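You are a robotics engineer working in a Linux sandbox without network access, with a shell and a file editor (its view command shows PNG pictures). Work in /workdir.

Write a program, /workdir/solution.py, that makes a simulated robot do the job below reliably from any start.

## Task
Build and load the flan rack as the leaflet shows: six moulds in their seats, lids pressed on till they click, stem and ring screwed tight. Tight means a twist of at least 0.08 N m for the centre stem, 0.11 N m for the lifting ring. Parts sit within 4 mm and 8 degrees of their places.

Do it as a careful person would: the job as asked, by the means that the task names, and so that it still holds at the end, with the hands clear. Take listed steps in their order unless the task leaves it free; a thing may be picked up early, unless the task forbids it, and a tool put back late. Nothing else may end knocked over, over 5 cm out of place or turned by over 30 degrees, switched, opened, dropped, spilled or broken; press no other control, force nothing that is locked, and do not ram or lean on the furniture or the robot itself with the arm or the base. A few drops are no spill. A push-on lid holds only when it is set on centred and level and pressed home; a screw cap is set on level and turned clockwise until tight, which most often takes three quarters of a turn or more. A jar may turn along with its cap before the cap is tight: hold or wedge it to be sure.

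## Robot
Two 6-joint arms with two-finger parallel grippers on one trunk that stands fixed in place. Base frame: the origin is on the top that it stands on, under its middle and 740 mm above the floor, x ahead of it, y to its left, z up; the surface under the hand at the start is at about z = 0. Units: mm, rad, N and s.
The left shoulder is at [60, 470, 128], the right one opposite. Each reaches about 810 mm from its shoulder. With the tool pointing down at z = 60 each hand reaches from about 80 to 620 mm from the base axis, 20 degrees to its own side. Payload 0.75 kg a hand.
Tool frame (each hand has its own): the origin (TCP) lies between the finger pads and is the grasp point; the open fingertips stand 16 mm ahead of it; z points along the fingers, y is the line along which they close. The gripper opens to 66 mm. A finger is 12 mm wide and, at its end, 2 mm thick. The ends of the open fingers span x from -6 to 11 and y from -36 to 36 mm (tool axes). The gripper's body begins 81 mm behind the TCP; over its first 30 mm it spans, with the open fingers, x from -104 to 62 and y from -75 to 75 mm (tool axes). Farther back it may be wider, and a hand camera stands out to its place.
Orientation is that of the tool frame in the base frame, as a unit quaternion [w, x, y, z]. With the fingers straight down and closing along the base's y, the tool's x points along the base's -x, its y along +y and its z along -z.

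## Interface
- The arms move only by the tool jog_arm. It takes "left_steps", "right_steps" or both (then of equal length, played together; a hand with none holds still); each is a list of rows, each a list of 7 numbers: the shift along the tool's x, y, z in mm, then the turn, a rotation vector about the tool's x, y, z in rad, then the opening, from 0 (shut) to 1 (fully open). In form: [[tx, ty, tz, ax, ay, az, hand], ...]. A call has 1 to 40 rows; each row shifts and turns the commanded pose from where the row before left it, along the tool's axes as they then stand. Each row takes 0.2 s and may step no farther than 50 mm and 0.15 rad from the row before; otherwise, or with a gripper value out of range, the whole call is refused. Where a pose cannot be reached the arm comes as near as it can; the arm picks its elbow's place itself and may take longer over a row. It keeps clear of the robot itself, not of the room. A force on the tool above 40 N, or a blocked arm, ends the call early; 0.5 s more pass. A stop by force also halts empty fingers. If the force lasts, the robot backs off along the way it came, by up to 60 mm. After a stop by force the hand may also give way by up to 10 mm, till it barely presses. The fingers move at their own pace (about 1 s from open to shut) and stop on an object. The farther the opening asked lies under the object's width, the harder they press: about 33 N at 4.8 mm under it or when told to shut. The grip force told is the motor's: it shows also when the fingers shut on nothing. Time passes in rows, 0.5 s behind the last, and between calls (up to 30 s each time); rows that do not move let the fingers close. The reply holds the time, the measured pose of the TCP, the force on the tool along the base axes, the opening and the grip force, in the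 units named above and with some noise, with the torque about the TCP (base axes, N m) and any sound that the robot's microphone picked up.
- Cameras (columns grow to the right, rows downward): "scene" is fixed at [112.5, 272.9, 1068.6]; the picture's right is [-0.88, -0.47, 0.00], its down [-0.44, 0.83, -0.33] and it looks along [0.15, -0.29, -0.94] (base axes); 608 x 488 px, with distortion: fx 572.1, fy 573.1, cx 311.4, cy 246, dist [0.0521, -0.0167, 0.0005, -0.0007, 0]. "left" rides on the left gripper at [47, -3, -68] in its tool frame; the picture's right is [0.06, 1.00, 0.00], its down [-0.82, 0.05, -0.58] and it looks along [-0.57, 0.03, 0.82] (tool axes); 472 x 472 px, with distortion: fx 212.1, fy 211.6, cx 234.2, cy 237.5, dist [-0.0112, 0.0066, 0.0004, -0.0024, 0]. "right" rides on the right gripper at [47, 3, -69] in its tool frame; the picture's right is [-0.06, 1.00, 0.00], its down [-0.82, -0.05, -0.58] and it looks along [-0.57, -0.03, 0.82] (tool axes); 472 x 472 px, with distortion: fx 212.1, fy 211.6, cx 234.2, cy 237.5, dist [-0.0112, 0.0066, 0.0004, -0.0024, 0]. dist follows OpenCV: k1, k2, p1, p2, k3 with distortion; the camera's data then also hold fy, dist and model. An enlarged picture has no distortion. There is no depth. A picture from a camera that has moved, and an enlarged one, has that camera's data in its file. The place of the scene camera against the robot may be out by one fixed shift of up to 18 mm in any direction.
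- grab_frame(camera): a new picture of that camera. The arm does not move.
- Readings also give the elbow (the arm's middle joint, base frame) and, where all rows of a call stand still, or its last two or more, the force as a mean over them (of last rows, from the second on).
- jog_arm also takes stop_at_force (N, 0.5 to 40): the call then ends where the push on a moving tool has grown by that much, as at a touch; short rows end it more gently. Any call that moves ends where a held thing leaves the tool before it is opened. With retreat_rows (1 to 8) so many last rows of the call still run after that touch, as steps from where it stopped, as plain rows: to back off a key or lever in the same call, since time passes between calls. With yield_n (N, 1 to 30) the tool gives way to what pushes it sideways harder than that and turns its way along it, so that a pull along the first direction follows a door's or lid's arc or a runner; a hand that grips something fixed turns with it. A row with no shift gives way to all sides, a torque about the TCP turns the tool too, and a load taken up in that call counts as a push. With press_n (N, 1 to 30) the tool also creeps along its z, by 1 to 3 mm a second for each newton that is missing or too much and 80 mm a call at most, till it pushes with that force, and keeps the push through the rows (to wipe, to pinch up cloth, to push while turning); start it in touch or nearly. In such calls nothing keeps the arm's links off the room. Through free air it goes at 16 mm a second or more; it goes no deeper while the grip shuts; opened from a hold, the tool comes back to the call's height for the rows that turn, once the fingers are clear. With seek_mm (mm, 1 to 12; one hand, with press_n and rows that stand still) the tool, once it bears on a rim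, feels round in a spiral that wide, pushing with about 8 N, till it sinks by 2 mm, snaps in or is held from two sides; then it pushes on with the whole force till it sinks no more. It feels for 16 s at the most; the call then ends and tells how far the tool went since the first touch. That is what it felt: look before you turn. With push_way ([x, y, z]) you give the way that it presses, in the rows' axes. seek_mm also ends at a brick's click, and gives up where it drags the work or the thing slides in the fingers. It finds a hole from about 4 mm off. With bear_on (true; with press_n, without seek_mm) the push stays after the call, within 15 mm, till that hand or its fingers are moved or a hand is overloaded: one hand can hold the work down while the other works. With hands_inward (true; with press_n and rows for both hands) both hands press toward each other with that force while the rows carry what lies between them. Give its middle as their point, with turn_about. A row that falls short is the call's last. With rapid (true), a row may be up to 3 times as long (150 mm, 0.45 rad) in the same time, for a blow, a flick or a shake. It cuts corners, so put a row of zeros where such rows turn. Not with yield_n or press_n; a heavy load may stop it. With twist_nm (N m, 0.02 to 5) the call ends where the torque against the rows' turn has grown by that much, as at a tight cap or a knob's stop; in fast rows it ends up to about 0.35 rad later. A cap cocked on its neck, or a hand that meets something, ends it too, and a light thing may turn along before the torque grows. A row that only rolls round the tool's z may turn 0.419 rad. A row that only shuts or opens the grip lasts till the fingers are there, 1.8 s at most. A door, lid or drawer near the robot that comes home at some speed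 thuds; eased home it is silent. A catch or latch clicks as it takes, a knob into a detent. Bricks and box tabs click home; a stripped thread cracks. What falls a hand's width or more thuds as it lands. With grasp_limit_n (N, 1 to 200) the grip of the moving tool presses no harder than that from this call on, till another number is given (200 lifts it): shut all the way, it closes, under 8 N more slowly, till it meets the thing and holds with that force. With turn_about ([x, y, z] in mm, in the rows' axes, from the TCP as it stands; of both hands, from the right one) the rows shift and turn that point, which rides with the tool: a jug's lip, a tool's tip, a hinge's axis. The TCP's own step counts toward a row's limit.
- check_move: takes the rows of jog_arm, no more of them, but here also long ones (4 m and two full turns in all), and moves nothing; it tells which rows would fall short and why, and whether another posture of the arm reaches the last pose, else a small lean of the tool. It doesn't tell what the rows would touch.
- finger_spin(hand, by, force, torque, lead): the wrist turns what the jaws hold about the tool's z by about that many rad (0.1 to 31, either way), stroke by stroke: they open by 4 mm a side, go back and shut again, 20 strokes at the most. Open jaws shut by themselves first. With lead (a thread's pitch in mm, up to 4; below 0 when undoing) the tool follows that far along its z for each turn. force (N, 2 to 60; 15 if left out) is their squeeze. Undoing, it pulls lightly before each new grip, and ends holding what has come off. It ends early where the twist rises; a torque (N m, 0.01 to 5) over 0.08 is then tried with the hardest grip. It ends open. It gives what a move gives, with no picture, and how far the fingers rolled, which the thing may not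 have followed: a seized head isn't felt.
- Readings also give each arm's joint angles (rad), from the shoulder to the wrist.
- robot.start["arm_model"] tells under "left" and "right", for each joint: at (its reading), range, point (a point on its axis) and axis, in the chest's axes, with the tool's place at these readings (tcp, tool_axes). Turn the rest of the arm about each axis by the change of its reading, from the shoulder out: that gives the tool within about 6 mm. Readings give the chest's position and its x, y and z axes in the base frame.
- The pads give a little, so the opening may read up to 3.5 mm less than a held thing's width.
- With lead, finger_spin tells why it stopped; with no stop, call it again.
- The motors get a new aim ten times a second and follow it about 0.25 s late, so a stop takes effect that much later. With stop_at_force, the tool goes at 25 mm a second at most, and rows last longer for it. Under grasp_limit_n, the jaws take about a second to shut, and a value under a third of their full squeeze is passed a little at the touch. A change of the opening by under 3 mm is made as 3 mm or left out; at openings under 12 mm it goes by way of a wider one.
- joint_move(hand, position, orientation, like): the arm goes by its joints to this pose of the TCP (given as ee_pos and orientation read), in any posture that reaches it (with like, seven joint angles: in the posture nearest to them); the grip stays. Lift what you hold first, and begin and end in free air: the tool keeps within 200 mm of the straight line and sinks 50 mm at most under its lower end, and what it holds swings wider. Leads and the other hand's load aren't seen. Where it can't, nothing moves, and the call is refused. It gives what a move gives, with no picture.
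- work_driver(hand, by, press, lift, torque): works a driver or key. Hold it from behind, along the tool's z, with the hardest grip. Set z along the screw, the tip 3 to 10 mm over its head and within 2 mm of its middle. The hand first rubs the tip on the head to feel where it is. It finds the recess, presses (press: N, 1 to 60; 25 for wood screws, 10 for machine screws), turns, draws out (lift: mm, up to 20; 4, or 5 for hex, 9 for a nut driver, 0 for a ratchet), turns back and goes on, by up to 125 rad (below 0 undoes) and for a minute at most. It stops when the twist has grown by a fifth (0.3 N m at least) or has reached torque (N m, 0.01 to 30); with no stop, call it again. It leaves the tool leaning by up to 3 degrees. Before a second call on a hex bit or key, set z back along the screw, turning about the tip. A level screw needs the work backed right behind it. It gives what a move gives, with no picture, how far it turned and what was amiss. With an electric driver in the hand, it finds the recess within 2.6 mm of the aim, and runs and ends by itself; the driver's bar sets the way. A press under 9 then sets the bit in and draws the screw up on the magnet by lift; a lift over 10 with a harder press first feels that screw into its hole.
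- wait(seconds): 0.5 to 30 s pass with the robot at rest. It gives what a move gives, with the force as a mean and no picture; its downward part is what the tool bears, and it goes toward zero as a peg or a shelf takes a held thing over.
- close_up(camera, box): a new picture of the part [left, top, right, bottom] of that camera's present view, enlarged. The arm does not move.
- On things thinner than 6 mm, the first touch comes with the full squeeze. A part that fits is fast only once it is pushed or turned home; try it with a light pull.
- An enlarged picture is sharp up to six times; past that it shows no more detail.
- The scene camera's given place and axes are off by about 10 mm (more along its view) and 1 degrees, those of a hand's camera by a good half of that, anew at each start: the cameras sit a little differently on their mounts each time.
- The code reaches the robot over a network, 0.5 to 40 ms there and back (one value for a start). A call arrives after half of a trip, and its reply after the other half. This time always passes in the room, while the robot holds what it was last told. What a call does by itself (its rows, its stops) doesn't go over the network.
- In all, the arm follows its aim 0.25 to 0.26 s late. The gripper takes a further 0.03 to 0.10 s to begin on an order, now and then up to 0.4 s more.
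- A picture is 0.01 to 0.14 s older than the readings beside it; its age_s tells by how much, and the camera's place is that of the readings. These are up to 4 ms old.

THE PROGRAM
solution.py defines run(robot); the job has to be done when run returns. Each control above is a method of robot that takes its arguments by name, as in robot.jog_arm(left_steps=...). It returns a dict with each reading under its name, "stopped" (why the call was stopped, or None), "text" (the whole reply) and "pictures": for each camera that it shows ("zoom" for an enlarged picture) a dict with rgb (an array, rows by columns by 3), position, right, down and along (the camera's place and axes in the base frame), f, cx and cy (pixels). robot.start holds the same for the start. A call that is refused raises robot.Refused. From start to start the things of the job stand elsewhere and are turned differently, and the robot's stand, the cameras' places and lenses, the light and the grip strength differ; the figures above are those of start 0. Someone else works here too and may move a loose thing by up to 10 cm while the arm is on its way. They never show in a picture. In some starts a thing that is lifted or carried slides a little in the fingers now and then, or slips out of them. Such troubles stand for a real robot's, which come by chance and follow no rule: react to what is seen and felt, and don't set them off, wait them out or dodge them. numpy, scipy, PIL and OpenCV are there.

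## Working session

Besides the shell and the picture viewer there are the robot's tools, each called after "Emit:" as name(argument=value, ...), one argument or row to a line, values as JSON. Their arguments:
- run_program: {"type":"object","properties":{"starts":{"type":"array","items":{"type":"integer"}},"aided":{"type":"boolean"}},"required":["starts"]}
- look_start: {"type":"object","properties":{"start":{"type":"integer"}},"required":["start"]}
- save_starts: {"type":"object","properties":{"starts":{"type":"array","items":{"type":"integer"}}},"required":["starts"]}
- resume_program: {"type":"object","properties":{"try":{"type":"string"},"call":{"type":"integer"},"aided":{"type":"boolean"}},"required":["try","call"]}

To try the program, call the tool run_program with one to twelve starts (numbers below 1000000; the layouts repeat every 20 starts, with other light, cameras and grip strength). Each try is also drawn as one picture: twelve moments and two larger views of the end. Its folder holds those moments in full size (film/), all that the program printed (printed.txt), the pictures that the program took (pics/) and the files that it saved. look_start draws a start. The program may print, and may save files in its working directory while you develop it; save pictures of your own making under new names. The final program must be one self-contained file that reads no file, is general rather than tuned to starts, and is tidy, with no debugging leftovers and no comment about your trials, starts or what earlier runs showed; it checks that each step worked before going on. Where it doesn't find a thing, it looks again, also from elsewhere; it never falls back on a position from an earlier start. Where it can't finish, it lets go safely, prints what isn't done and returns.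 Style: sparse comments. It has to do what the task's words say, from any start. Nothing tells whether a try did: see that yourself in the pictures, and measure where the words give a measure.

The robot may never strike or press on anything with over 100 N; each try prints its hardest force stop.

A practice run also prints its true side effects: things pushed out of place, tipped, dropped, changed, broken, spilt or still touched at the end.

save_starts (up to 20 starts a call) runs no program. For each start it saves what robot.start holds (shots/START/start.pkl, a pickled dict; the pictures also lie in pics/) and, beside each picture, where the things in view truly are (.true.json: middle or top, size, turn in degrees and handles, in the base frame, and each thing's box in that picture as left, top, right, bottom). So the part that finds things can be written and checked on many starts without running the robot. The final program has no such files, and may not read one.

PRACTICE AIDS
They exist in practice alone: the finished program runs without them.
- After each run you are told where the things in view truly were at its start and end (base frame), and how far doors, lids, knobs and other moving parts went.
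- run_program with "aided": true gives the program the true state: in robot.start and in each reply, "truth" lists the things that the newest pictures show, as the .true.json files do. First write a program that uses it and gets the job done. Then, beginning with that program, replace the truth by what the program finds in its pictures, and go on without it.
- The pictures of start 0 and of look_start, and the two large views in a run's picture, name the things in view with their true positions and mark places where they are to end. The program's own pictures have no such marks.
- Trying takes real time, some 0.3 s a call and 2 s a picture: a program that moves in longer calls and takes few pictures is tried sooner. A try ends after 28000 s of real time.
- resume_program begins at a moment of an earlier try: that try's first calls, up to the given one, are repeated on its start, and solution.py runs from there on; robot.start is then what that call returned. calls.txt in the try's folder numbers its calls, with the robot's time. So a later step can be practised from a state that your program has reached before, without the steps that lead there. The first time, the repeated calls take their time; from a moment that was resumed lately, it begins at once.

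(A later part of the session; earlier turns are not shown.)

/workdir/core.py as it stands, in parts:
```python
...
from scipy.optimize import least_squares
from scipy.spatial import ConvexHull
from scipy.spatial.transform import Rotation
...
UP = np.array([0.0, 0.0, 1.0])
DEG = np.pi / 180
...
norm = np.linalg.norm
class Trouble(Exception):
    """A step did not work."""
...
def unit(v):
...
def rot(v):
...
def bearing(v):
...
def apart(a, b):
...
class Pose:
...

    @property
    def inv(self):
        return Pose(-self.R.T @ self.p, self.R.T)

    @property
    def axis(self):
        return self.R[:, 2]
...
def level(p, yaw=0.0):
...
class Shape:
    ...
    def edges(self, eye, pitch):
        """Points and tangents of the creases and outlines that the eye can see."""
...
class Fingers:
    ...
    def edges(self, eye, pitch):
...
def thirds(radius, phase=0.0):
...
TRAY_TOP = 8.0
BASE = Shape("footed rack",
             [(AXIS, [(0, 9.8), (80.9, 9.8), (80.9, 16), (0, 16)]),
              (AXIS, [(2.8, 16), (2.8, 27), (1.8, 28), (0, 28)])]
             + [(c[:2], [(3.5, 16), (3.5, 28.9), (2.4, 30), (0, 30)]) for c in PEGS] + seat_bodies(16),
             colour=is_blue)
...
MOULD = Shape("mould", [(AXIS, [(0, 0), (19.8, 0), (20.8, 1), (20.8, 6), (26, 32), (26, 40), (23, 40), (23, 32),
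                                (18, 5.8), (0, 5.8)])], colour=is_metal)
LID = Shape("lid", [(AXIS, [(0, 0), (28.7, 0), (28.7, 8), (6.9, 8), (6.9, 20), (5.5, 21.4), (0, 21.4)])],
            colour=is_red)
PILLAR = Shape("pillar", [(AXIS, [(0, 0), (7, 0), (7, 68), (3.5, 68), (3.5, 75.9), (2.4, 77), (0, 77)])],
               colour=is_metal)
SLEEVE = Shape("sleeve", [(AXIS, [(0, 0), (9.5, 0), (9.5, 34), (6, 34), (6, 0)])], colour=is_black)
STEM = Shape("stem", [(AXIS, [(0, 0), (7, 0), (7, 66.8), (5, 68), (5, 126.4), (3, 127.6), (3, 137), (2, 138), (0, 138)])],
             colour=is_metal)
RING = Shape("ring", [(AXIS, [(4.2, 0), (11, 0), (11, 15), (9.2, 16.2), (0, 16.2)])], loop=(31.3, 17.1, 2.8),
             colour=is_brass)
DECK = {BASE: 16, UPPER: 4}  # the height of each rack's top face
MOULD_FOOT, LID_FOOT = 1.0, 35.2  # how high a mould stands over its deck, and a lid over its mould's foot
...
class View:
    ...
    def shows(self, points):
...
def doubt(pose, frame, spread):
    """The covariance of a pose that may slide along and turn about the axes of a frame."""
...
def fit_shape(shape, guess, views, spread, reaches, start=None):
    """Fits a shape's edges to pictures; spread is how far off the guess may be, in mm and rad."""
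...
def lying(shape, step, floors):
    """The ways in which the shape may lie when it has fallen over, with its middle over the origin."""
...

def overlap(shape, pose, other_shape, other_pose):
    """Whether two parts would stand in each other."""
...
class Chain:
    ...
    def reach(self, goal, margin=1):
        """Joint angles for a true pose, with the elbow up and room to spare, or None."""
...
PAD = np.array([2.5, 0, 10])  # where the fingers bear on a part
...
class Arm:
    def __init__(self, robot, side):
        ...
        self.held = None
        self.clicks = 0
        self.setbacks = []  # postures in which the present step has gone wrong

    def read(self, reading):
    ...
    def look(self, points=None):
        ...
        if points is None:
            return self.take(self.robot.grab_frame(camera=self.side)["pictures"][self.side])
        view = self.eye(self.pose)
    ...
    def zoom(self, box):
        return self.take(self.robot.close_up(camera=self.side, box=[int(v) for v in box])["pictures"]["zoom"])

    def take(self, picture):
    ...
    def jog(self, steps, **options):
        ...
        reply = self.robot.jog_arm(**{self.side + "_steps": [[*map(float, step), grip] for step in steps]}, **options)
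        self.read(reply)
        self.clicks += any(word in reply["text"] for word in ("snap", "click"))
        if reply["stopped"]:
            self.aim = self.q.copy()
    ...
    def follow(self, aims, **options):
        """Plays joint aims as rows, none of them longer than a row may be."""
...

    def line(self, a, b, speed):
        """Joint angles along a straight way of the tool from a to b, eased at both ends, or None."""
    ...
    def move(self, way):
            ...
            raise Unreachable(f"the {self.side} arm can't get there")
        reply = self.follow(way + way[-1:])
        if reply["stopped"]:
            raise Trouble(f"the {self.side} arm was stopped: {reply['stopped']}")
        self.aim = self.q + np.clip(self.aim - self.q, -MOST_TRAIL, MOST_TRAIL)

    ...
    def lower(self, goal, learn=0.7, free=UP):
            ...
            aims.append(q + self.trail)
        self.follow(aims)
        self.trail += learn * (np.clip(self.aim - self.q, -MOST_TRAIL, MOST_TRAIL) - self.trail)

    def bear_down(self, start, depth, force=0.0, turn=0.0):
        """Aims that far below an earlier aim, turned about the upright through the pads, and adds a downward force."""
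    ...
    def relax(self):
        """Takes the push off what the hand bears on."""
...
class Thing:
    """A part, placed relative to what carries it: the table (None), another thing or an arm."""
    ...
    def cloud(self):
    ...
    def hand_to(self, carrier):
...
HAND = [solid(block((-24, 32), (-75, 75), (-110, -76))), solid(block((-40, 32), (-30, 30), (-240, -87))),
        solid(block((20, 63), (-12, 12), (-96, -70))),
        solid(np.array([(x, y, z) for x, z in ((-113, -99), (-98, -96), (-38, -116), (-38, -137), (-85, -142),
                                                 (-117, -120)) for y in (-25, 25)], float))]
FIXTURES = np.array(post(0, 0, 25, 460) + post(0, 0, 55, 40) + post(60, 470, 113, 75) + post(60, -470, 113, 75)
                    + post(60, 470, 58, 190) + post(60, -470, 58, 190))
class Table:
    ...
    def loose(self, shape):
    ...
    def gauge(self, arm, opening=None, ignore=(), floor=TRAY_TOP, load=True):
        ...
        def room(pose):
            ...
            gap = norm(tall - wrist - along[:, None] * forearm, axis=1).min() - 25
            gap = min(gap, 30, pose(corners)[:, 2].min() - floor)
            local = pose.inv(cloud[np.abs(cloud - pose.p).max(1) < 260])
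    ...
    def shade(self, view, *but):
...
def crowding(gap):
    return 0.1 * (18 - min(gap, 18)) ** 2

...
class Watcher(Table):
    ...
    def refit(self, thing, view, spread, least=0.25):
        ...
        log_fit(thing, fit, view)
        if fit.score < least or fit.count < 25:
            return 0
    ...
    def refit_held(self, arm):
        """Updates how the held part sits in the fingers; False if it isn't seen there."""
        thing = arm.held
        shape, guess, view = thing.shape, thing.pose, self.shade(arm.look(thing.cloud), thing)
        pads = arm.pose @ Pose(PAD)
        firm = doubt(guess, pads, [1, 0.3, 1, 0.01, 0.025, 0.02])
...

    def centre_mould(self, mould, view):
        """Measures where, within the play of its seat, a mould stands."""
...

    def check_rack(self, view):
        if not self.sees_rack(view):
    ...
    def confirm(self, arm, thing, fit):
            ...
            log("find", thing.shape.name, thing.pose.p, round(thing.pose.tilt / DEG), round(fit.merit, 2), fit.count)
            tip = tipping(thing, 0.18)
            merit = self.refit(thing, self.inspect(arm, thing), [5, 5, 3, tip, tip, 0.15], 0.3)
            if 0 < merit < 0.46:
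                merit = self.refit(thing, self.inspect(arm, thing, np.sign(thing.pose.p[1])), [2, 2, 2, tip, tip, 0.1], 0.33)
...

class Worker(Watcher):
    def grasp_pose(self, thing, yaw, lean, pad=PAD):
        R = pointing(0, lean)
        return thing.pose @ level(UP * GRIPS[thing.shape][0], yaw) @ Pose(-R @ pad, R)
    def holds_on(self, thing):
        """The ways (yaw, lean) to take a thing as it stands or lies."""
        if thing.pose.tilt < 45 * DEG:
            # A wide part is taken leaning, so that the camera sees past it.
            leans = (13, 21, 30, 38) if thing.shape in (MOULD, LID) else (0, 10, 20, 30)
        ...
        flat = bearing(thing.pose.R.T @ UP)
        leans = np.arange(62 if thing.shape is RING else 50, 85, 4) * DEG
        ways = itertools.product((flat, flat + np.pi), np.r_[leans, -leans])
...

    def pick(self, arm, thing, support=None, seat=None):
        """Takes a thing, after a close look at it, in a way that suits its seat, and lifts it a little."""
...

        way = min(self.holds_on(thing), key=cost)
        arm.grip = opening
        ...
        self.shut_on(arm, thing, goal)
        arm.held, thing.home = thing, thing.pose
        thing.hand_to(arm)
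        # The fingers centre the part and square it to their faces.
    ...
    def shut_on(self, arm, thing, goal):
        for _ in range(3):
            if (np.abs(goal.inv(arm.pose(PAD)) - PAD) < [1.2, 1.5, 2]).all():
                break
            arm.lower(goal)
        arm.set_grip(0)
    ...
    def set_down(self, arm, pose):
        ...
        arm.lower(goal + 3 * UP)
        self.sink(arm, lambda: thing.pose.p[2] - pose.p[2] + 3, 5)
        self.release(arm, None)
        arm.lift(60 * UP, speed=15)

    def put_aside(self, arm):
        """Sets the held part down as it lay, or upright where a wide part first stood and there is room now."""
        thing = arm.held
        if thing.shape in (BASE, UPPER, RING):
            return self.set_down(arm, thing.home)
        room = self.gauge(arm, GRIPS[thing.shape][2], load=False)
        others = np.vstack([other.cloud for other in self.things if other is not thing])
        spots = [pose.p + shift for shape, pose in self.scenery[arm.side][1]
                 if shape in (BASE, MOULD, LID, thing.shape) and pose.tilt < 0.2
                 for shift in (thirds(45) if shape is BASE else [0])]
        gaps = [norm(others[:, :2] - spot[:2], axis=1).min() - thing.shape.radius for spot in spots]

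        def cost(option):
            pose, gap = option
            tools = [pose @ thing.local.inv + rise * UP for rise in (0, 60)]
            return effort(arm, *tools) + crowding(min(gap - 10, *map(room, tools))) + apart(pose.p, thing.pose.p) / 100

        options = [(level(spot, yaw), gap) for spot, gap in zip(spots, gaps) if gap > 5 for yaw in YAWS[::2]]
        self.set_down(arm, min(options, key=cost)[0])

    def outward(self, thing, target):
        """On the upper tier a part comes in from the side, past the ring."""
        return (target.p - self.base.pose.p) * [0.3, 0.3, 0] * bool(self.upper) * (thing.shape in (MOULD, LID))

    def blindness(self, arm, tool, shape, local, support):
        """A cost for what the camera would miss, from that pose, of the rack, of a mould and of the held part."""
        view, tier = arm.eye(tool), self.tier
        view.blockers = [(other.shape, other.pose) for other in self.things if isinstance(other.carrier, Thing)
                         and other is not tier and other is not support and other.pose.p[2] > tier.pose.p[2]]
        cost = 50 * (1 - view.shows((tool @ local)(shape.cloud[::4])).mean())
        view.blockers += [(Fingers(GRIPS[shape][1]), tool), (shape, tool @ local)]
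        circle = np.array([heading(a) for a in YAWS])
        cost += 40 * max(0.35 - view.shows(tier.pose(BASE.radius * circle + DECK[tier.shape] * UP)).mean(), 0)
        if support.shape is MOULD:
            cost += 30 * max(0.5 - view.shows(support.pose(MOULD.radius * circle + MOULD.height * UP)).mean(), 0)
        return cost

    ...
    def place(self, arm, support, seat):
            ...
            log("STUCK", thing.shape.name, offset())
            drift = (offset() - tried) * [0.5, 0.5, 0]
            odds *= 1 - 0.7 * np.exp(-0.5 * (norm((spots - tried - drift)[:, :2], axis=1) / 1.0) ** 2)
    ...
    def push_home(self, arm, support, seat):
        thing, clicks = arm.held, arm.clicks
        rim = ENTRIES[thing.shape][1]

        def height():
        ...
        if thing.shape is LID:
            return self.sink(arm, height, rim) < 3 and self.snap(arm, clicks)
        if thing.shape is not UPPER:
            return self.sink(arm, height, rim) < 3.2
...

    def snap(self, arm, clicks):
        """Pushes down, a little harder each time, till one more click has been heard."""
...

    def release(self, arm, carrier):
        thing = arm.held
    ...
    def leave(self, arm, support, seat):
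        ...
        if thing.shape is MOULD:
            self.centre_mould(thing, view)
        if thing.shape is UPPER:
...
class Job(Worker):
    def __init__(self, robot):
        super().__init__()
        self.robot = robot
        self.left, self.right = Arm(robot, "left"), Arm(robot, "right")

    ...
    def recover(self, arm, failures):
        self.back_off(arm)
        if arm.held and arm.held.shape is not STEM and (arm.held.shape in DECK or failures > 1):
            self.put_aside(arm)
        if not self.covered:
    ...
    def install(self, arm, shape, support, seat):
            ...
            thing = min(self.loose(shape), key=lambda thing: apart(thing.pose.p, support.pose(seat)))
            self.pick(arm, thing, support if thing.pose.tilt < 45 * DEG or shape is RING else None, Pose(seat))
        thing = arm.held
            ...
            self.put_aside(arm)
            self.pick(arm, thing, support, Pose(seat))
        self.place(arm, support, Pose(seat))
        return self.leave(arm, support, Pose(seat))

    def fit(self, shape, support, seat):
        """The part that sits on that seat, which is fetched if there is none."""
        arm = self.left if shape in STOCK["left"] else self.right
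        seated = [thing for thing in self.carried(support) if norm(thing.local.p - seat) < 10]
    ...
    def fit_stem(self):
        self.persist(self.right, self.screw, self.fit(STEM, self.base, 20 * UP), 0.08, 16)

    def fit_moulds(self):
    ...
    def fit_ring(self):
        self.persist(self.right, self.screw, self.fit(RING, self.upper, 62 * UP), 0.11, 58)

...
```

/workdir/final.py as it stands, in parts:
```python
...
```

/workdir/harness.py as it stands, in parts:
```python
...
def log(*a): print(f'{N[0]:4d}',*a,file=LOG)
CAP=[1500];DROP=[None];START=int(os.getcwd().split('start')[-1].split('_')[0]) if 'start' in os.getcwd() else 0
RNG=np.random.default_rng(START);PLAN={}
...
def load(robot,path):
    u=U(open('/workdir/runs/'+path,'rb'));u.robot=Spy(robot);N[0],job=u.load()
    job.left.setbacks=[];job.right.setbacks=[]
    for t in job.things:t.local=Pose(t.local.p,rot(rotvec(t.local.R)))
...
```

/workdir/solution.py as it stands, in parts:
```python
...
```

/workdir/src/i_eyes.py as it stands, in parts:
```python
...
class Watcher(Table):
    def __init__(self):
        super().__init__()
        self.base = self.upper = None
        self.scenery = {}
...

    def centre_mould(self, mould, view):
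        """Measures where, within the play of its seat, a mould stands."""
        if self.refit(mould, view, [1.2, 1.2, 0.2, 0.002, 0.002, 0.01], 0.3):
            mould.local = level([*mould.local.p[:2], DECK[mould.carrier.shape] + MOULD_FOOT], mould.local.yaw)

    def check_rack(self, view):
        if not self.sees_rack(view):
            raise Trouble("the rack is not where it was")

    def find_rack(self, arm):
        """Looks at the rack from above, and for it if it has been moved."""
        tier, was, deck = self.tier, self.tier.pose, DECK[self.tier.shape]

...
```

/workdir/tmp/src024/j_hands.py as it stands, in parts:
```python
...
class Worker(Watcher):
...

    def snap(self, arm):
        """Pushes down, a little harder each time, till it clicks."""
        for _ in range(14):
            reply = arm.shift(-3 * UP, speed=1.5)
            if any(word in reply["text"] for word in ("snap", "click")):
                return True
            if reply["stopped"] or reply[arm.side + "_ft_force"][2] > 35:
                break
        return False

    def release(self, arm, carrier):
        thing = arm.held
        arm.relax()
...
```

```bash
cd /workdir; mkdir -p tmp/src030; cp src/* tmp/src030/; cat > tmp/ed.py <<'E'
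def sub(f,a,b):
    p='/workdir/src/'+f;s=open(p).read();assert s.count(a)==1,(f,a,s.count(a));open(p,'w').write(s.replace(a,b))
def between(f,a,b,new):
    p='/workdir/src/'+f;s=open(p).read();assert s.count(a)==1,(a,s.count(a));i=s.index(a);j=s.index(b,i);open(p,'w').write(s[:i]+new+s[j:])
E
cat > tmp/e1.py <<'E'
from tmp.ed import *
sub('a_base.py','import ConvexHull','import ConvexHull, KDTree')
sub('a_base.py','''    @property
    def yaw(self):''','''    @property
    def lies(self):
        return self.tilt > 45 * DEG

    @property
    def yaw(self):''')
sub('g_arm.py','''        self.clicks = 0
''','''        self.clicked = False
''')
sub('g_arm.py','''            return self.take(self.robot.grab_frame(camera=self.side)["pictures"][self.side])''','''            return self.take(self.hear(self.robot.grab_frame(camera=self.side))["pictures"][self.side])''')
sub('g_arm.py','''        return self.take(self.robot.close_up(camera=self.side, box=[int(v) for v in box])["pictures"]["zoom"])''','''        return self.take(self.hear(self.robot.close_up(camera=self.side, box=[int(v) for v in box]))["pictures"]["zoom"])''')
sub('g_arm.py','''    @property
    def pose(self):''','''    def hear(self, reply):
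        self.clicked |= any(word in reply["text"] for word in ("snap", "click"))
        return reply

    @property
    def pose(self):''')
sub('g_arm.py','''        self.read(reply)
        self.clicks += any(word in reply["text"] for word in ("snap", "click"))
''','''        self.read(self.hear(reply))
''')
sub('g_arm.py','''        reply = self.follow(way + way[-1:])
        if reply["stopped"]:
            raise Trouble(f"the {self.side} arm was stopped: {reply['stopped']}")
''','''        self.follow_freely(way + way[-1:])
''')
sub('g_arm.py','''    def line(self, a, b, speed):''','''    def follow_freely(self, aims):
        stopped = self.follow(aims)["stopped"]
        if stopped:
            raise Trouble(f"the {self.side} arm was stopped: {stopped}")

    def line(self, a, b, speed):''')
sub('g_arm.py','''        self.follow(aims)
        self.trail +=''','''        self.follow_freely(aims)
        self.trail +=''')
sub('h_cell.py','''FIXTURES =''','''HAND_CORNERS = np.vstack([points for points, _ in HAND])
FIXTURES =''')
sub('h_cell.py','''            gap = min(gap, 30, pose(corners)[:, 2].min() - floor)''','''            gap = min(gap, 30, pose(corners)[:, 2].min() - floor, pose(HAND_CORNERS)[:, 2].min() - TRAY_TOP)''')
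sub('i_eyes.py','''    return 0.1 * (18 - min(gap, 18)) ** 2''','''    return 0.1 * (18 - min(gap, 18)) ** 2 + 6 * max(-gap, 0)''')
sub('i_eyes.py','''        if fit.score < least or fit.count < 25:''','''        # Lying on the table, a thin bright rod mirrors it and shows faint edges.
        if fit.score < least * (0.72 if shape in (PILLAR, STEM) and guess.lies else 1) or fit.count < 25:''')
between('i_eyes.py','    def centre_mould(','    def check_rack','''    def centre(self, part, view):
        """Measures just where a mould stands in the play of its seat, or where the stem's tip is."""
        height = part.local.p[2]
        if self.refit(part, view, [1.2, 1.2, 0.2 if part.shape is MOULD else 0.7, 0.002, 0.002, 0.01], 0.3):
            part.local = level([*part.local.p[:2], height], part.local.yaw)

''')
sub('i_eyes.py','''            tip = tipping(thing, 0.18)
            merit = self.refit(thing, self.inspect(arm, thing), [5, 5, 3, tip, tip, 0.15], 0.3)
''','''            tip, view = tipping(thing, 0.18), self.inspect(arm, thing)
            if thing.shape is MOULD and thing.pose.lies:
                thing.pose = best_turn(MOULD, thing.pose, self.shade(view, thing))
            merit = self.refit(thing, view, [5, 5, 3, tip, tip, 0.15], 0.3)
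''')
sub('e_find.py','''def overlap(''','''def best_turn(shape, pose, view):
    """The best fit to a close picture, whichever way the shape is turned about its middle."""
    middle = Pose(shape.middle(pose))
    guesses = [middle @ level(0 * UP, yaw * DEG) @ middle.inv @ pose for yaw in range(0, 360, 15)]
    fits = [fit_shape(shape, guess, [view], doubt(guess, middle, [5, 5, 3, 0.1, 0.1, 0.15]), (36, 18, 9, 4, 2))
            for guess in guesses]
    return max(fits, key=lambda fit: fit.merit).pose


def overlap(''')

f='j_hands.py'
sub(f,'''

class Worker(''','''STOOD_UP = (MOULD, LID, SLEEVE)  # parts that are set upright before they are fitted
DETOUR = 90  # the cost of laying a part down to take it anew


def held_lying(local):
    return local.axis[2] > -np.cos(42 * DEG)


class Worker(''')
sub(f,"        if thing.pose.tilt < 45 * DEG:\n","        if not thing.pose.lies:\n")
sub(f,"else 50, 85, 4)","else 50, 100, 4)")
between(f,'''    def pick(self''','''        way = min(self.holds_on''','''    def onward(self, arm, thing, local, support, seat):
        """A cost for going on with a part that is held so."""
        if held_lying(local) and thing.shape in STOOD_UP:
            return DETOUR + min(crowding(local.inv(HAND_CORNERS)[:, 2].min()), DETOUR)
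        return min(self.way_in(arm, thing, local, support, seat, YAWS[::2])[0], DETOUR if held_lying(local) else 500)

    def pick(self, arm, thing, support=None, seat=None):
        """Takes a thing, after a close look at it, in a way that suits its seat, and lifts it a little."""
        height, _, opening = GRIPS[thing.shape]
        room = self.gauge(arm, opening, ignore=[thing], floor=-30)
        if thing.shape is SLEEVE and thing.pose.axis @ unit(thing.pose.p - arm.chain.shoulder) > 0.1:
            # Either end will do for its top, and the nearer one is handier.
            thing.pose = thing.pose @ Pose(SLEEVE.height * UP, rot([np.pi, 0, 0]))

        @functools.cache
        def later(lean):
            return self.onward(arm, thing, self.grasp_pose(thing, 0, lean).inv @ thing.pose, support, seat) if support else 0

        def cost(way):
            poses = [self.grasp_pose(thing, *way) + rise * UP for rise in (0, 20, 45)]
            return effort(arm, *poses[::2]) + crowding(min(map(room, poses))) + 30 * abs(way[1]) + later(way[1])

''')
sub(f,'''        arm.held, thing.home = thing, thing.pose
''','''        arm.held, arm.clicked, thing.home = thing, False, thing.pose
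''')
sub(f,'''            if (np.abs(goal.inv(arm.pose(PAD)) - PAD) < [1.2, 1.5, 2]).all():
                break
''','''            miss = np.abs(goal.inv(arm.pose(PAD)) - PAD)
            if (miss < [1.2, 1.5, 2]).all():
                break
            if norm(miss) > 14:
                raise Trouble(f"the hand is kept from the {thing.shape.name}")
''')
sub(f,'''        self.sink(arm, lambda: thing.pose.p[2] - pose.p[2] + 3, 5)
''','''        if self.sink(arm, lambda: thing.pose.p[2] - pose.p[2] + 3, 5) > 11:
            raise Trouble(f"the {thing.shape.name} doesn't come down on the table")
''')
between(f,'    def put_aside(','    def outward(','''    def put_aside(self, arm):
        """Sets the held part down where a wide one first stood and there is room now, so that it is handy to take."""
        thing, shape = arm.held, arm.held.shape
        if shape in DECK:
            return self.set_down(arm, thing.home)
        rests = []
        if held_lying(thing.local):
            rests += [rest @ level(0 * UP, np.pi / 2 - bearing(-thing.local.R[2])) for rest in lying(shape, 30, [0])]
        if shape in STOOD_UP or not rests:
            rests += [level(0 * UP, yaw) for yaw in YAWS[::2]]
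        spots = [pose.p + shift for first, pose in self.scenery[arm.side][1]
                 if first in (BASE, MOULD, LID, shape) and pose.tilt < 0.2
                 for shift in (thirds(45) if first is BASE else [0])]
        room = self.gauge(arm, GRIPS[shape][2], floor=-30, load=False)
        others = KDTree(np.vstack([other.cloud[:, :2] for other in self.things if other is not thing]))

        def cost(pose):
            gap = others.query(pose(shape.cloud)[:, :2])[0].min()
            if gap < 5:
                return np.inf
            tools = [pose @ thing.local.inv + rise * UP for rise in (0, 60)]
            total = effort(arm, *tools) + crowding(min(gap - 10, *map(room, tools))) + apart(pose.p, thing.pose.p) / 100
            if pose.lies and total < np.inf:
                laid = Thing(shape, pose)
                tools = [self.grasp_pose(laid, *way) for way in self.holds_on(laid) if abs(way[1]) < 63 * DEG]
                total += DETOUR + min((effort(arm, tool) + crowding(room(tool)) for tool in tools), default=np.inf)
            return total

        self.set_down(arm, min((rest + spot for rest in rests for spot in spots), key=cost))

''')
sub(f,'''        cost = 50 * (1 - view.shows((tool @ local)(shape.cloud[::4])).mean())
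''','''        cost = 50 * (1 - view.shows((tool @ local)(shape.cloud[::4])).mean()) + 40 * max(view.pose.axis[2] + 0.25, 0)
''')
sub(f,'''                if support.shape is MOULD:
                    self.centre_mould(support, view)
''','''                if support.shape in (MOULD, STEM):
                    self.centre(support, view)
''')
sub(f,"self.centre_mould(thing, view)","self.centre(thing, view)")
sub(f,'''            drift = (offset() - tried)''','''            if offset()[2] > first + 3:
                break
            drift = (offset() - tried)''')
sub(f,'''        thing, clicks = arm.held, arm.clicks
        rim = ENTRIES[thing.shape][1]
''','''        thing = arm.held
        rim = ENTRIES[thing.shape][1]
''')
sub(f,'''            return self.sink(arm, height, rim) < 3 and self.snap(arm, clicks)
''','''            if self.sink(arm, height, rim) > 3:
                # A lid that hangs on the rim may drop in as the push comes off.
                arm.relax()
            return height() < 3 and self.snap(arm)
''')
between(f,'    def snap(','    def release(','''    def snap(self, arm):
        """Pushes the lid down, a little harder each time, till it has clicked."""
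        start = arm.aim
        for force in range(3, 40, 3):
            if not arm.clicked:
                reply = arm.bear_down(start, 0, force)
                log("press", force, arm.pose(PAD), reply[arm.side + "_ft_force"])
                if reply["stopped"] or reply[arm.side + "_ft_force"][2] > 35:
                    break
        return arm.clicked

''')
f='k_job.py'
sub(f,'''        if arm.held and arm.held.shape is not STEM and (arm.held.shape in DECK or failures > 1):
''','''        if arm.held and arm.held.shape is not STEM and not arm.clicked and (arm.held.shape in DECK or failures > 1):
''')
between(f,'''            self.pick(arm, thing, support if''','''        self.place(arm''','''            self.pick(arm, thing, support, Pose(seat))
        thing = arm.held
        for _ in range(2):
            if held_lying(thing.local) and self.onward(arm, thing, thing.local, support, Pose(seat)) >= DETOUR:
                self.put_aside(arm)
                self.pick(arm, thing, support, Pose(seat))
''')
sub(f,'''        self.persist(self.right, self.screw, self.fit(STEM, self.base, 20 * UP), 0.08, 16)
''','''        self.stem = self.fit(STEM, self.base, 20 * UP)
        self.persist(self.right, self.screw, self.stem, 0.08, 16)
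        self.stem.local = Pose(16 * UP)
''')
sub(f,"self.fit(RING, self.upper, 62 * UP), 0.11, 58)","self.fit(RING, self.stem, 130 * UP), 0.11, 126)")
sub(f,'''        self.robot = robot
''','''        self.stem = None
''')
E
python3 -m tmp.e1; grep -n "self.robot" src/k_job.py src/j_hands.py src/i_eyes.py; ./build.sh; cat > tmp/bt.py <<'E'
from dev import *
import core,time
SH={k:v for k,v in vars(core).items() if isinstance(v,Shape)}
class U(pickle.Unpickler):
    def persistent_load(s,k): return None if k=='robot' else SH[k]
def lv(f):
    sh,pose,v=U(open(f,'rb')).load()
    if v.rgb.ndim!=3: v.rgb=cv2.imdecode(v.rgb.ravel(),1)
    v.rgb=np.ascontiguousarray(v.rgb,np.uint8)
    return sh,pose,v
if __name__=='__main__':
  for f in sorted(glob.glob('runs/030_start125/vw/*_fit_mould.pkl')):
    if int(f.split('/')[-1][:4])<290: continue
    sh,pose,v=lv(f)
    if not pose.lies: continue
    t=time.time();p=best_turn(sh,pose,v);ft=fit_shape(sh,p,[v],[1,1,1,.02,.02,.02],(3,2))
    print(f[-18:-14],sh.middle(pose),'->',sh.middle(p),round(p.tilt/DEG),round(p.yaw/DEG),round(ft.score,2),round(time.time()-t,1))
E
python3 -m tmp.bt | head -12
```

```text
0294 [387.42 292.28  24.16] -> [384.5  290.63  32.69] 81 42 0.51 1.2
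0296 [267.51 -67.81  46.17] -> [267.78 -73.03  46.72] 75 93 0.05 1.2
0334 [547.38 275.68  31.83] -> [551.8  276.41  32.49] 83 -10 0.25 1.2
0336 [219.98 -69.47  38.2 ] -> [221.64 -75.05  39.74] 91 -174 0.06 1.2
0353 [219.98 -69.47  38.2 ] -> [222.2  -74.76  40.31] 90 -174 0.06 1.2
0391 [262.78 -73.26  47.04] -> [265.1  -71.26  47.42] 75 30 0.06 1.2
0423 [261.79 -82.13  38.76] -> [257.93 -80.04  38.14] 72 27 0.07 1.2
0446 [539.77 275.84  22.13] -> [536.71 276.95  28.47] 91 3 0.24 1.2
0448 [271.75 -76.33  47.66] -> [270.5  -75.99  47.54] 74 92 0.04 1.2
0465 [271.75 -76.33  47.66] -> [265.54 -72.36  46.95] 75 37 0.05 1.2
0503 [386.59 293.52  30.4 ] -> [383.99 290.62  32.38] 81 46 0.48 1.2
0505 [552.68 274.75  23.71] -> [554.7  274.39  22.19] 83 -12 0.24 1.2
```

```bash
cd /workdir; cat > tmp/e2.py <<'E'
from tmp.ed import *
between('i_eyes.py','    def centre(','    def check_rack','''    def centre_mould(self, mould, view):
        """Measures where, within the play of its seat, a mould stands."""
        if self.refit(mould, view, [1.2, 1.2, 0.2, 0.002, 0.002, 0.01], 0.3):
            mould.local = level([*mould.local.p[:2], DECK[mould.carrier.shape] + MOULD_FOOT], mould.local.yaw)

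    def centre_stem(self, view):
        """Shifts the rack to where the stem's tip shows, which tells more about that tip than the rack's rim does."""
        if self.refit(self.stem, view, [1.2, 1.2, 0.7, 0.002, 0.002, 0.01], 0.45):
            self.base.pose = self.base.pose + (self.stem.pose.p - self.base.pose.p) * [1, 1, 0]
        self.stem.local = Pose(DECK[BASE] * UP)

''')
sub('i_eyes.py',"self.base = self.upper = None","self.base = self.stem = self.upper = None")
f='j_hands.py'
sub(f,'''                if support.shape in (MOULD, STEM):
                    self.centre(support, view)
''','''                if support.shape is MOULD:
                    self.centre_mould(support, view)
                if thing.shape in (SLEEVE, RING):
                    self.centre_stem(view)
''')
sub(f,"self.centre(thing, view)","self.centre_mould(thing, view)")
f='k_job.py'
sub(f,'''        self.stem = None
''','')
sub(f,'''        self.stem.local = Pose(16 * UP)
''','''        self.stem.local = Pose(DECK[BASE] * UP)
''')
sub(f,"self.fit(RING, self.stem, 130 * UP), 0.11, 126)","self.fit(RING, self.upper, 62 * UP), 0.11, 58)")
E
python3 -m tmp.e2; ./build.sh; python3 - <<'E'
s=open('/workdir/harness.py').read()
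s=s.replace("job.left.setbacks=[];job.right.setbacks=[]","job.left.setbacks=[];job.right.setbacks=[];job.left.clicked=job.right.clicked=False;job.stem=next((t for t in job.things if t.shape is STEM and t.carrier),None)")
open('/workdir/harness.py','w').write(s)
E
grep -n "def loadjob" -A14 dev.py tmp/*.py | head -40
```

```text
dev.py:65:def loadjob(path): return _U(open('/workdir/runs/'+path,'rb')).load()[1]
dev.py-66-def runview(job,png,side=None):
dev.py-67-    v=loadview(png);j=json.load(open(png[:-4]+'.json'))
dev.py-68-    for arm in ([getattr(job,side)] if side else (job.left,job.right)):
dev.py-69-        ch=copy.copy(arm.chain);ch.errors=np.zeros(18);q=ch.reach(v.told@ch.told_mount.inv,margin=-.2)
dev.py-70-        if q is not None:
dev.py-71-            v.tool=arm.chain.true(q)[0];v.pose=v.tool@arm.chain.mount();return v
dev.py-72-def pics(run,a,b=None):
dev.py-73-    return [f for f in sorted(glob.glob(f'runs/{run}/pics/*.png')) if a<=int(f.split('/')[-1].split('_')[0])<=(b or a)]
dev.py-74-def saved(run,pat):
dev.py-75-    out=[]
dev.py-76-    for f in sorted(glob.glob(f'runs/{run}/vw/{pat}*')):
dev.py-77-        sh,pose,v=_U(open(f,'rb')).load();v.rgb=cv2.imdecode(v.rgb,1);v.name=f.split('/')[-1];out.append((sh,pose,v))
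dev.py-78-    return out
dev.py-79-def v_set(v,d):
```

```bash
cd /workdir; cat > tmp/ways.py <<'E'
from dev import *
import core,time,sys
core.log=lambda *a:None
class Stop(Exception):pass
def trav(s,arm,goal): raise Stop(goal)
Table.travel=trav
def fix(job):
    for a in(job.left,job.right):a.setbacks=[];a.clicked=False
    job.stem=next((t for t in job.things if t.shape is STEM and t.carrier),None);return job
def tryit(job,arm,thing,support,seat,aside=False):
    t=time.time()
    try: job.pick(arm,thing,support,Pose(seat))
    except Stop as e: goal=e.args[0]+-45*UP
    except Trouble as e: return str(e)
    room=job.gauge(arm,GRIPS[thing.shape][2],ignore=[thing],floor=-30)(goal)
    local=goal.inv@thing.pose
    s=f'{thing.shape.name} {thing.pose.p.round()} t{thing.pose.tilt/DEG:.0f} lean {np.arctan2(-local.axis[0],-local.axis[2])/DEG:.0f} room {room:.0f} eff {effort(arm,goal):.0f} onward {job.onward(arm,thing,local,support,Pose(seat)):.0f} {time.time()-t:.1f}s'
    if aside or job.onward(arm,thing,local,support,Pose(seat))>=DETOUR and held_lying(local):
        arm.q=arm.chain.reach(goal);arm.held=thing;thing.home=thing.pose;thing.hand_to(arm);t=time.time()
        try: job.put_aside(arm)
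        except Stop as e:
            g=e.args[0]+-36*UP;p=g@thing.local
            s+=f' ASIDE {p.p.round()} t{p.tilt/DEG:.0f} room {job.gauge(arm,floor=-30,load=False)(g):.0f} {time.time()-t:.1f}s'
    return s
if __name__=='__main__':
  for f in sorted(glob.glob('runs/02[679]*/ck_upper.pkl')+glob.glob('runs/030*/ck_upper.pkl')):
    job=fix(loadjob(f[5:]));sl=job.loose(SLEEVE)[0]
    if sl.pose.lies: print(f[5:-13],tryit(job,job.right,sl,job.upper,24*UP))
    job=fix(loadjob(f[5:]));sl=job.loose(SLEEVE)[0];sl.carrier,sl.local=job.upper,Pose(24*UP)
    print(f[5:-13],tryit(job,job.right,job.loose(RING)[0],job.upper,62*UP))
E
python3 -m tmp.ways | sed -E 's/ +/ /g; s/\. / /g'
```

```text
Traceback (most recent call last):
  File "/workdir/tmp/ways.py", line 28, in <module>
    if sl.pose.lies: print(f[5:-13],tryit(job,job.right,sl,job.upper,24*UP))
                                    ~~~~~^^^^^^^^^^^^^^^^^^^^^^^^^^^^^^^^^^
  File "/workdir/tmp/ways.py", line 20, in tryit
    try: job.put_aside(arm)
         ~~~~~~~~~~~~~^^^^^
  File "/workdir/core.py", line 1430, in put_aside
    spots = [pose.p + shift for first, pose in self.scenery[arm.side][1]
                                               ^^^^^^^^^^^^
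AttributeError: 'Job' object has no attribute 'scenery'. Did you mean: 'is_scenery'?
```

```bash
cd /workdir; sed -i "s/    job.stem=next/    if not hasattr(job,'scenery'): job.scenery={'right':([],[(t.shape,t.home) for t in job.things]),'left':([],[(t.shape,t.home) for t in job.things])}\n    job.stem=next/" tmp/ways.py; python3 -m tmp.ways | sed -E 's/ +/ /g; s/\. / /g'
```

```text
026_start1 sleeve [ 303 -187 10.] t90 lean 54 room 23 eff 5 onward 90 0.2s ASIDE [ 329 -342 9.] t0 room 23 1.0s
026_start1 ring [ 69 -209 14.] t103 lean -82 room 30 eff 5 onward 10 2.2s
026_start13 ring [ 114 -199 15.] t104 lean -66 room 30 eff 4 onward 13 2.1s
026_start18 sleeve [ 358 -158 10.] t87 lean 50 room 19 eff 4 onward 90 0.2s ASIDE [ 368 -311 9.] t0 room 30 1.4s
026_start18 ring [ 221 -226 24.] t103 lean -66 room 30 eff 3 onward 13 2.1s
026_start5 ring [ 186 -181 21.] t103 lean -66 room 9 eff 3 onward 10 2.0s
026_start7 ring [ 337 -226 22.] t103 lean -86 room 30 eff 1 onward 12 2.0s
027_start112 sleeve [ 517 -201 15.] t91 lean 54 room 24 eff 3 onward 90 0.1s ASIDE [ 412 -294 15.] t0 room 17 1.3s
027_start112 ring [ 181 -178 14.] t90 lean -82 room 30 eff 0 onward 5 2.4s
027_start114 ring [ 224 -200 20.] t103 lean -66 room 30 eff 6 onward 12 2.2s
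027_start2 ring [ 268 -175 16.] t103 lean -82 room 30 eff 2 onward 7 2.1s
027_start3 ring [ 290 -224 23.] t105 lean -70 room 24 eff 5 onward 15 1.9s
027_start4 ring [ 230 -157 25.] t116 lean -94 room 1 eff 4 onward 13 1.5s
027_start6 ring [ 254 -206 25.] t116 lean -86 room 15 eff 5 onward 12 1.2s
027_start8 ring [ 258 -150 22.] t102 lean -78 room 30 eff 2 onward 10 2.1s
030_start121 sleeve [ 303 -190 10.] t90 lean 54 room 24 eff 2 onward 90 0.2s ASIDE [ 328 -345 12.] t0 room 26 1.0s
030_start121 ring [ 69 -211 15.] t103 lean -86 room 30 eff 3 onward 12 2.3s
030_start133 ring [ 111 -198 15.] t103 lean -66 room 30 eff 6 onward 9 2.2s
030_start201 sleeve [ 301 -190 10.] t90 lean 54 room 23 eff 5 onward 90 0.2s ASIDE [ 326 -346 11.] t0 room 25 1.1s
030_start201 ring [ 67 -209 14.] t103 lean -86 room 30 eff 1 onward 18 2.2s
030_start204 ring [ 232 -158 25.] t116 lean -98 room 6 eff 4 onward 33 1.5s
030_start209 ring [ 403 -193 21.] t103 lean -86 room 30 eff 1 onward 7 2.1s
030_start212 sleeve [ 515 -202 15.] t91 lean 54 room 25 eff 3 onward 90 0.1s ASIDE [ 411 -294 15.] t0 room 16 1.3s
030_start212 ring [ 180 -179 14.] t90 lean -62 room 30 eff 4 onward 12 2.4s
030_start216 ring [ 255 -216 24.] t115 lean -78 room 29 eff 5 onward 12 1.4s
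030_start219 ring [ 15 -190 16.] t103 lean -66 room 30 eff 3 onward 13 2.3s
```

```bash
cd /workdir; cp solution.py tmp/sol_batch.py; sed -i 's/CAP=\[1500\]/CAP=[2000]/' harness.py; python3 final.py; wc -l solution.py
```

```text
1874 solution.py
```

Emit:
run_program(
  starts=[224,226],
)

```text
start 224: the program ran to its end; ended at 1630 s after 1034 calls; force stops 0; side effects: none; picture: runs/031_start224/film.png
truly, at the start (base frame, mm): footed flan rack middle [264.0, 147.0, 15.0], turned -82.0 degrees; pillar middle [235.0, 290.0, 47.0], turned -90.0 degrees; pillar middle [325.0, 290.0, 47.0], turned -90.0 degrees; upper flan rack middle [374.0, -40.0, 20.0], turned -85.0 degrees; flan mould middle [212.0, 451.0, 28.0], turned 175.0 degrees; flan mould middle [230.0, 377.0, 28.0], turned -90.0 degrees; flan mould middle [325.0, 465.0, 28.0], turned -90.0 degrees; flan mould middle [325.0, 377.0, 28.0], turned -90.0 degrees; flan mould middle [420.0, 465.0, 28.0], turned -90.0 degrees; flan mould middle [420.0, 377.0, 28.0], turned -90.0 degrees; stem sleeve middle [447.0, -324.0, 25.0], turned -130.0 degrees; mould lid middle [252.0, -256.0, 19.0], turned -91.0 degrees; mould lid middle [250.0, -346.0, 19.0], turned -91.0 degrees; mould lid middle [347.0, -258.0, 19.0], turned -91.0 degrees; mould lid middle [338.0, -381.0, 19.0], turned 25.0 degrees; mould lid middle [442.0, -261.0, 19.0], turned -91.0 degrees
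truly, at the end (base frame, mm): footed flan rack middle [186.0, 0.0, 15.0], turned -30.0 degrees; pillar middle [221.0, 60.0, 54.0], turned 165.0 degrees; pillar middle [117.0, 0.0, 54.0], turned -135.0 degrees; pillar middle [221.0, -60.0, 54.0], turned 120.0 degrees; upper flan rack middle [186.0, -1.0, 96.0], turned -150.0 degrees; flan mould middle [232.0, -1.0, 108.0], turned 81.0 degrees; flan mould middle [164.0, 39.0, 108.0], turned -103.0 degrees; stem sleeve middle [187.0, 0.0, 125.0], turned -72.0 degrees; mould lid middle [162.0, -42.0, 134.0], turned 93.0 degrees; mould lid middle [164.0, 39.0, 134.0], turned 54.0 degrees; mould lid middle [232.0, -1.0, 134.0], turned 178.0 degrees; lifting ring middle [186.0, 0.0, 168.0], turned -167.0 degrees; flan rack board middle [347.0, -266.0, 9.0], turned -91.0 degrees; flan rack board middle [325.0, 385.0, 4.0], turned -90.0 degrees; cork trivet middle [374.0, -40.0, 4.0], turned -85.0 degrees; yellow t-shirt middle [612.0, 482.0, 36.0], its own corners (two of the hem, then the upper outer ends) [[533.0, 477.0, 5.0], [605.0, 486.0, 5.0], [661.0, 383.0, 5.0], [558.0, 559.0, 5.0]], the middle of its top edge [695.0, 459.0, 9.0], 20% lying open
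the upper rack has turned in the fingers: looking again
the mould is not where it was: looking again
The rack is built and loaded.

start 226: the program ran to its end; ended at 1462 s after 913 calls; force stops 4, the hardest at 51 N; side effects: none; picture: runs/031_start226/film.png
truly, at the start (base frame, mm): footed flan rack middle [286.0, 25.0, 15.0], turned -76.0 degrees; pillar middle [285.0, 240.0, 47.0], turned -90.0 degrees; pillar middle [375.0, 240.0, 47.0], turned -90.0 degrees; pillar middle [465.0, 240.0, 47.0], turned -90.0 degrees; upper flan rack middle [468.0, -61.0, 20.0], turned -88.0 degrees; flan mould middle [280.0, 415.0, 28.0], turned -90.0 degrees; flan mould middle [298.0, 341.0, 28.0], turned -104.0 degrees; flan mould middle [375.0, 415.0, 28.0], turned -90.0 degrees; flan mould middle [375.0, 327.0, 28.0], turned -90.0 degrees; flan mould middle [470.0, 415.0, 28.0], turned -90.0 degrees; flan mould middle [470.0, 327.0, 28.0], turned -90.0 degrees; stem sleeve middle [422.0, -226.0, 25.0], turned -151.0 degrees; mould lid middle [271.0, -303.0, 19.0], turned -89.0 degrees; mould lid middle [271.0, -423.0, 19.0], turned -115.0 degrees; mould lid middle [438.0, -314.0, 19.0], turned -91.0 degrees; mould lid middle [407.0, -402.0, 19.0], turned 157.0 degrees
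truly, at the end (base frame, mm): footed flan rack middle [210.0, -7.0, 15.0], turned -31.0 degrees; pillar middle [141.0, -6.0, 54.0], turned -155.0 degrees; pillar middle [243.0, -67.0, 54.0], turned 139.0 degrees; upper flan rack middle [211.0, -7.0, 96.0], turned -31.0 degrees; flan mould middle [189.0, 34.0, 108.0], turned -165.0 degrees; flan mould middle [256.0, -8.0, 108.0], turned 47.0 degrees; stem sleeve middle [210.0, -7.0, 125.0], turned -111.0 degrees; mould lid middle [256.0, -8.0, 134.0], turned 24.0 degrees; mould lid middle [187.0, -46.0, 134.0], turned -159.0 degrees; mould lid middle [187.0, -48.0, 62.0], turned -116.0 degrees; mould lid middle [189.0, 34.0, 134.0], turned 150.0 degrees; lifting ring middle [210.0, -7.0, 168.0], turned 163.0 degrees; flan rack board middle [366.0, -309.0, 9.0], turned -89.0 degrees; flan rack board middle [375.0, 335.0, 4.0], turned -90.0 degrees; cork trivet middle [468.0, -62.0, 4.0], turned -88.0 degrees
The rack is built and loaded.
```

```bash
cd /workdir; cp solution.py tmp/final_031.py; ls runs/031_start226; head -3 runs/031_start226/calls.txt; grep -n -i "stop" runs/031_start226/calls.txt | cut -c1-220 | head -20
```

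```text
calls.txt
film
film.png
pics
printed.txt
solution.py
1 2.5 s jog_arm
2 4.1 s jog_arm
3 4.1 s grab_frame
```

View /workdir/runs/031_start226/film.png

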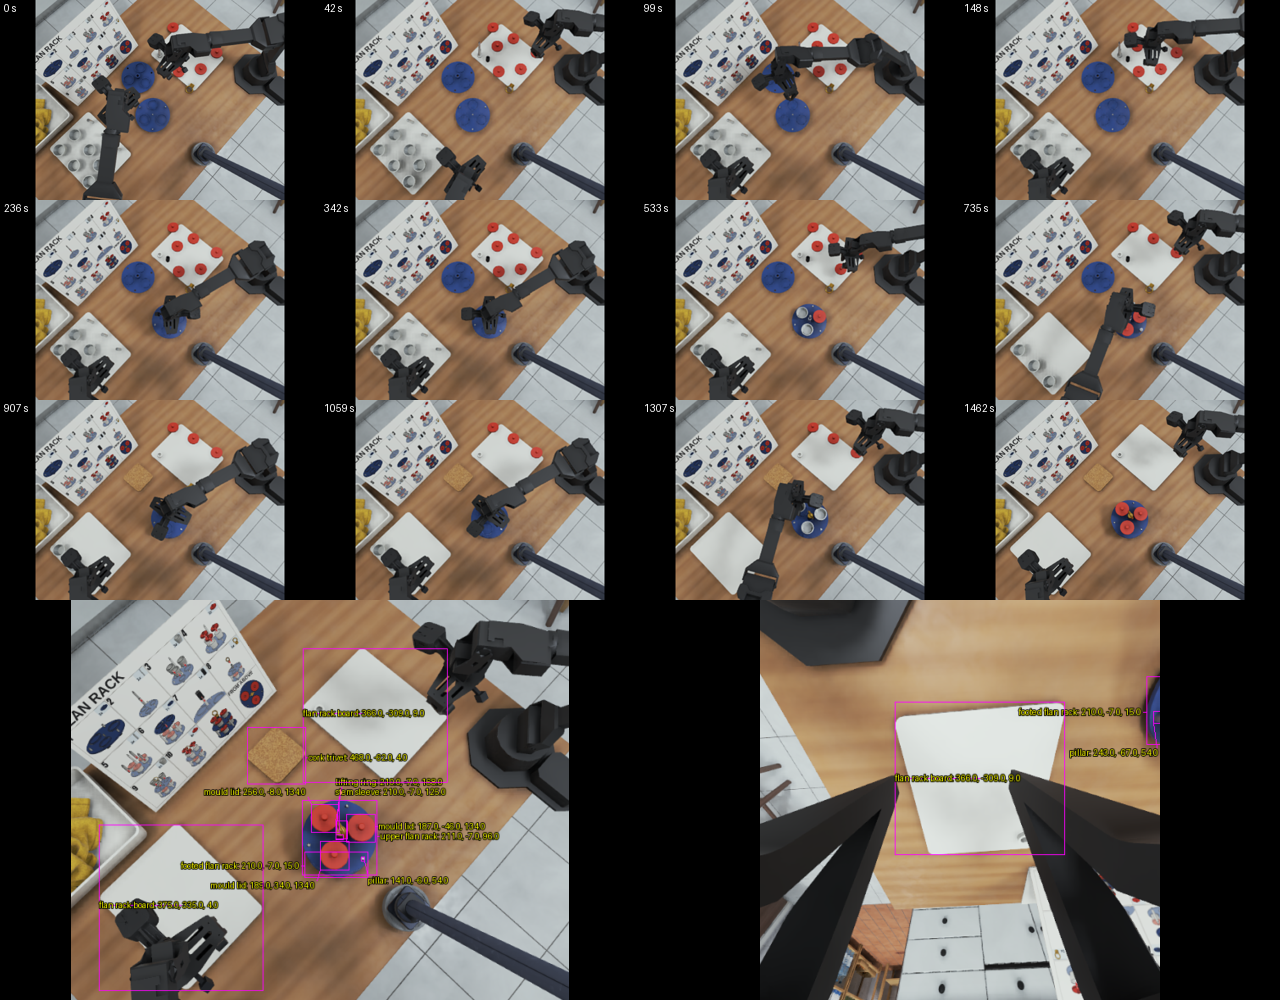

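```bash
cd /workdir; cp tmp/sol_batch.py solution.py; df -h /workdir | tail -1; du -sh runs
```

```text
/dev/vda        252G   11G   72G  13% /
8.5G	runs
```

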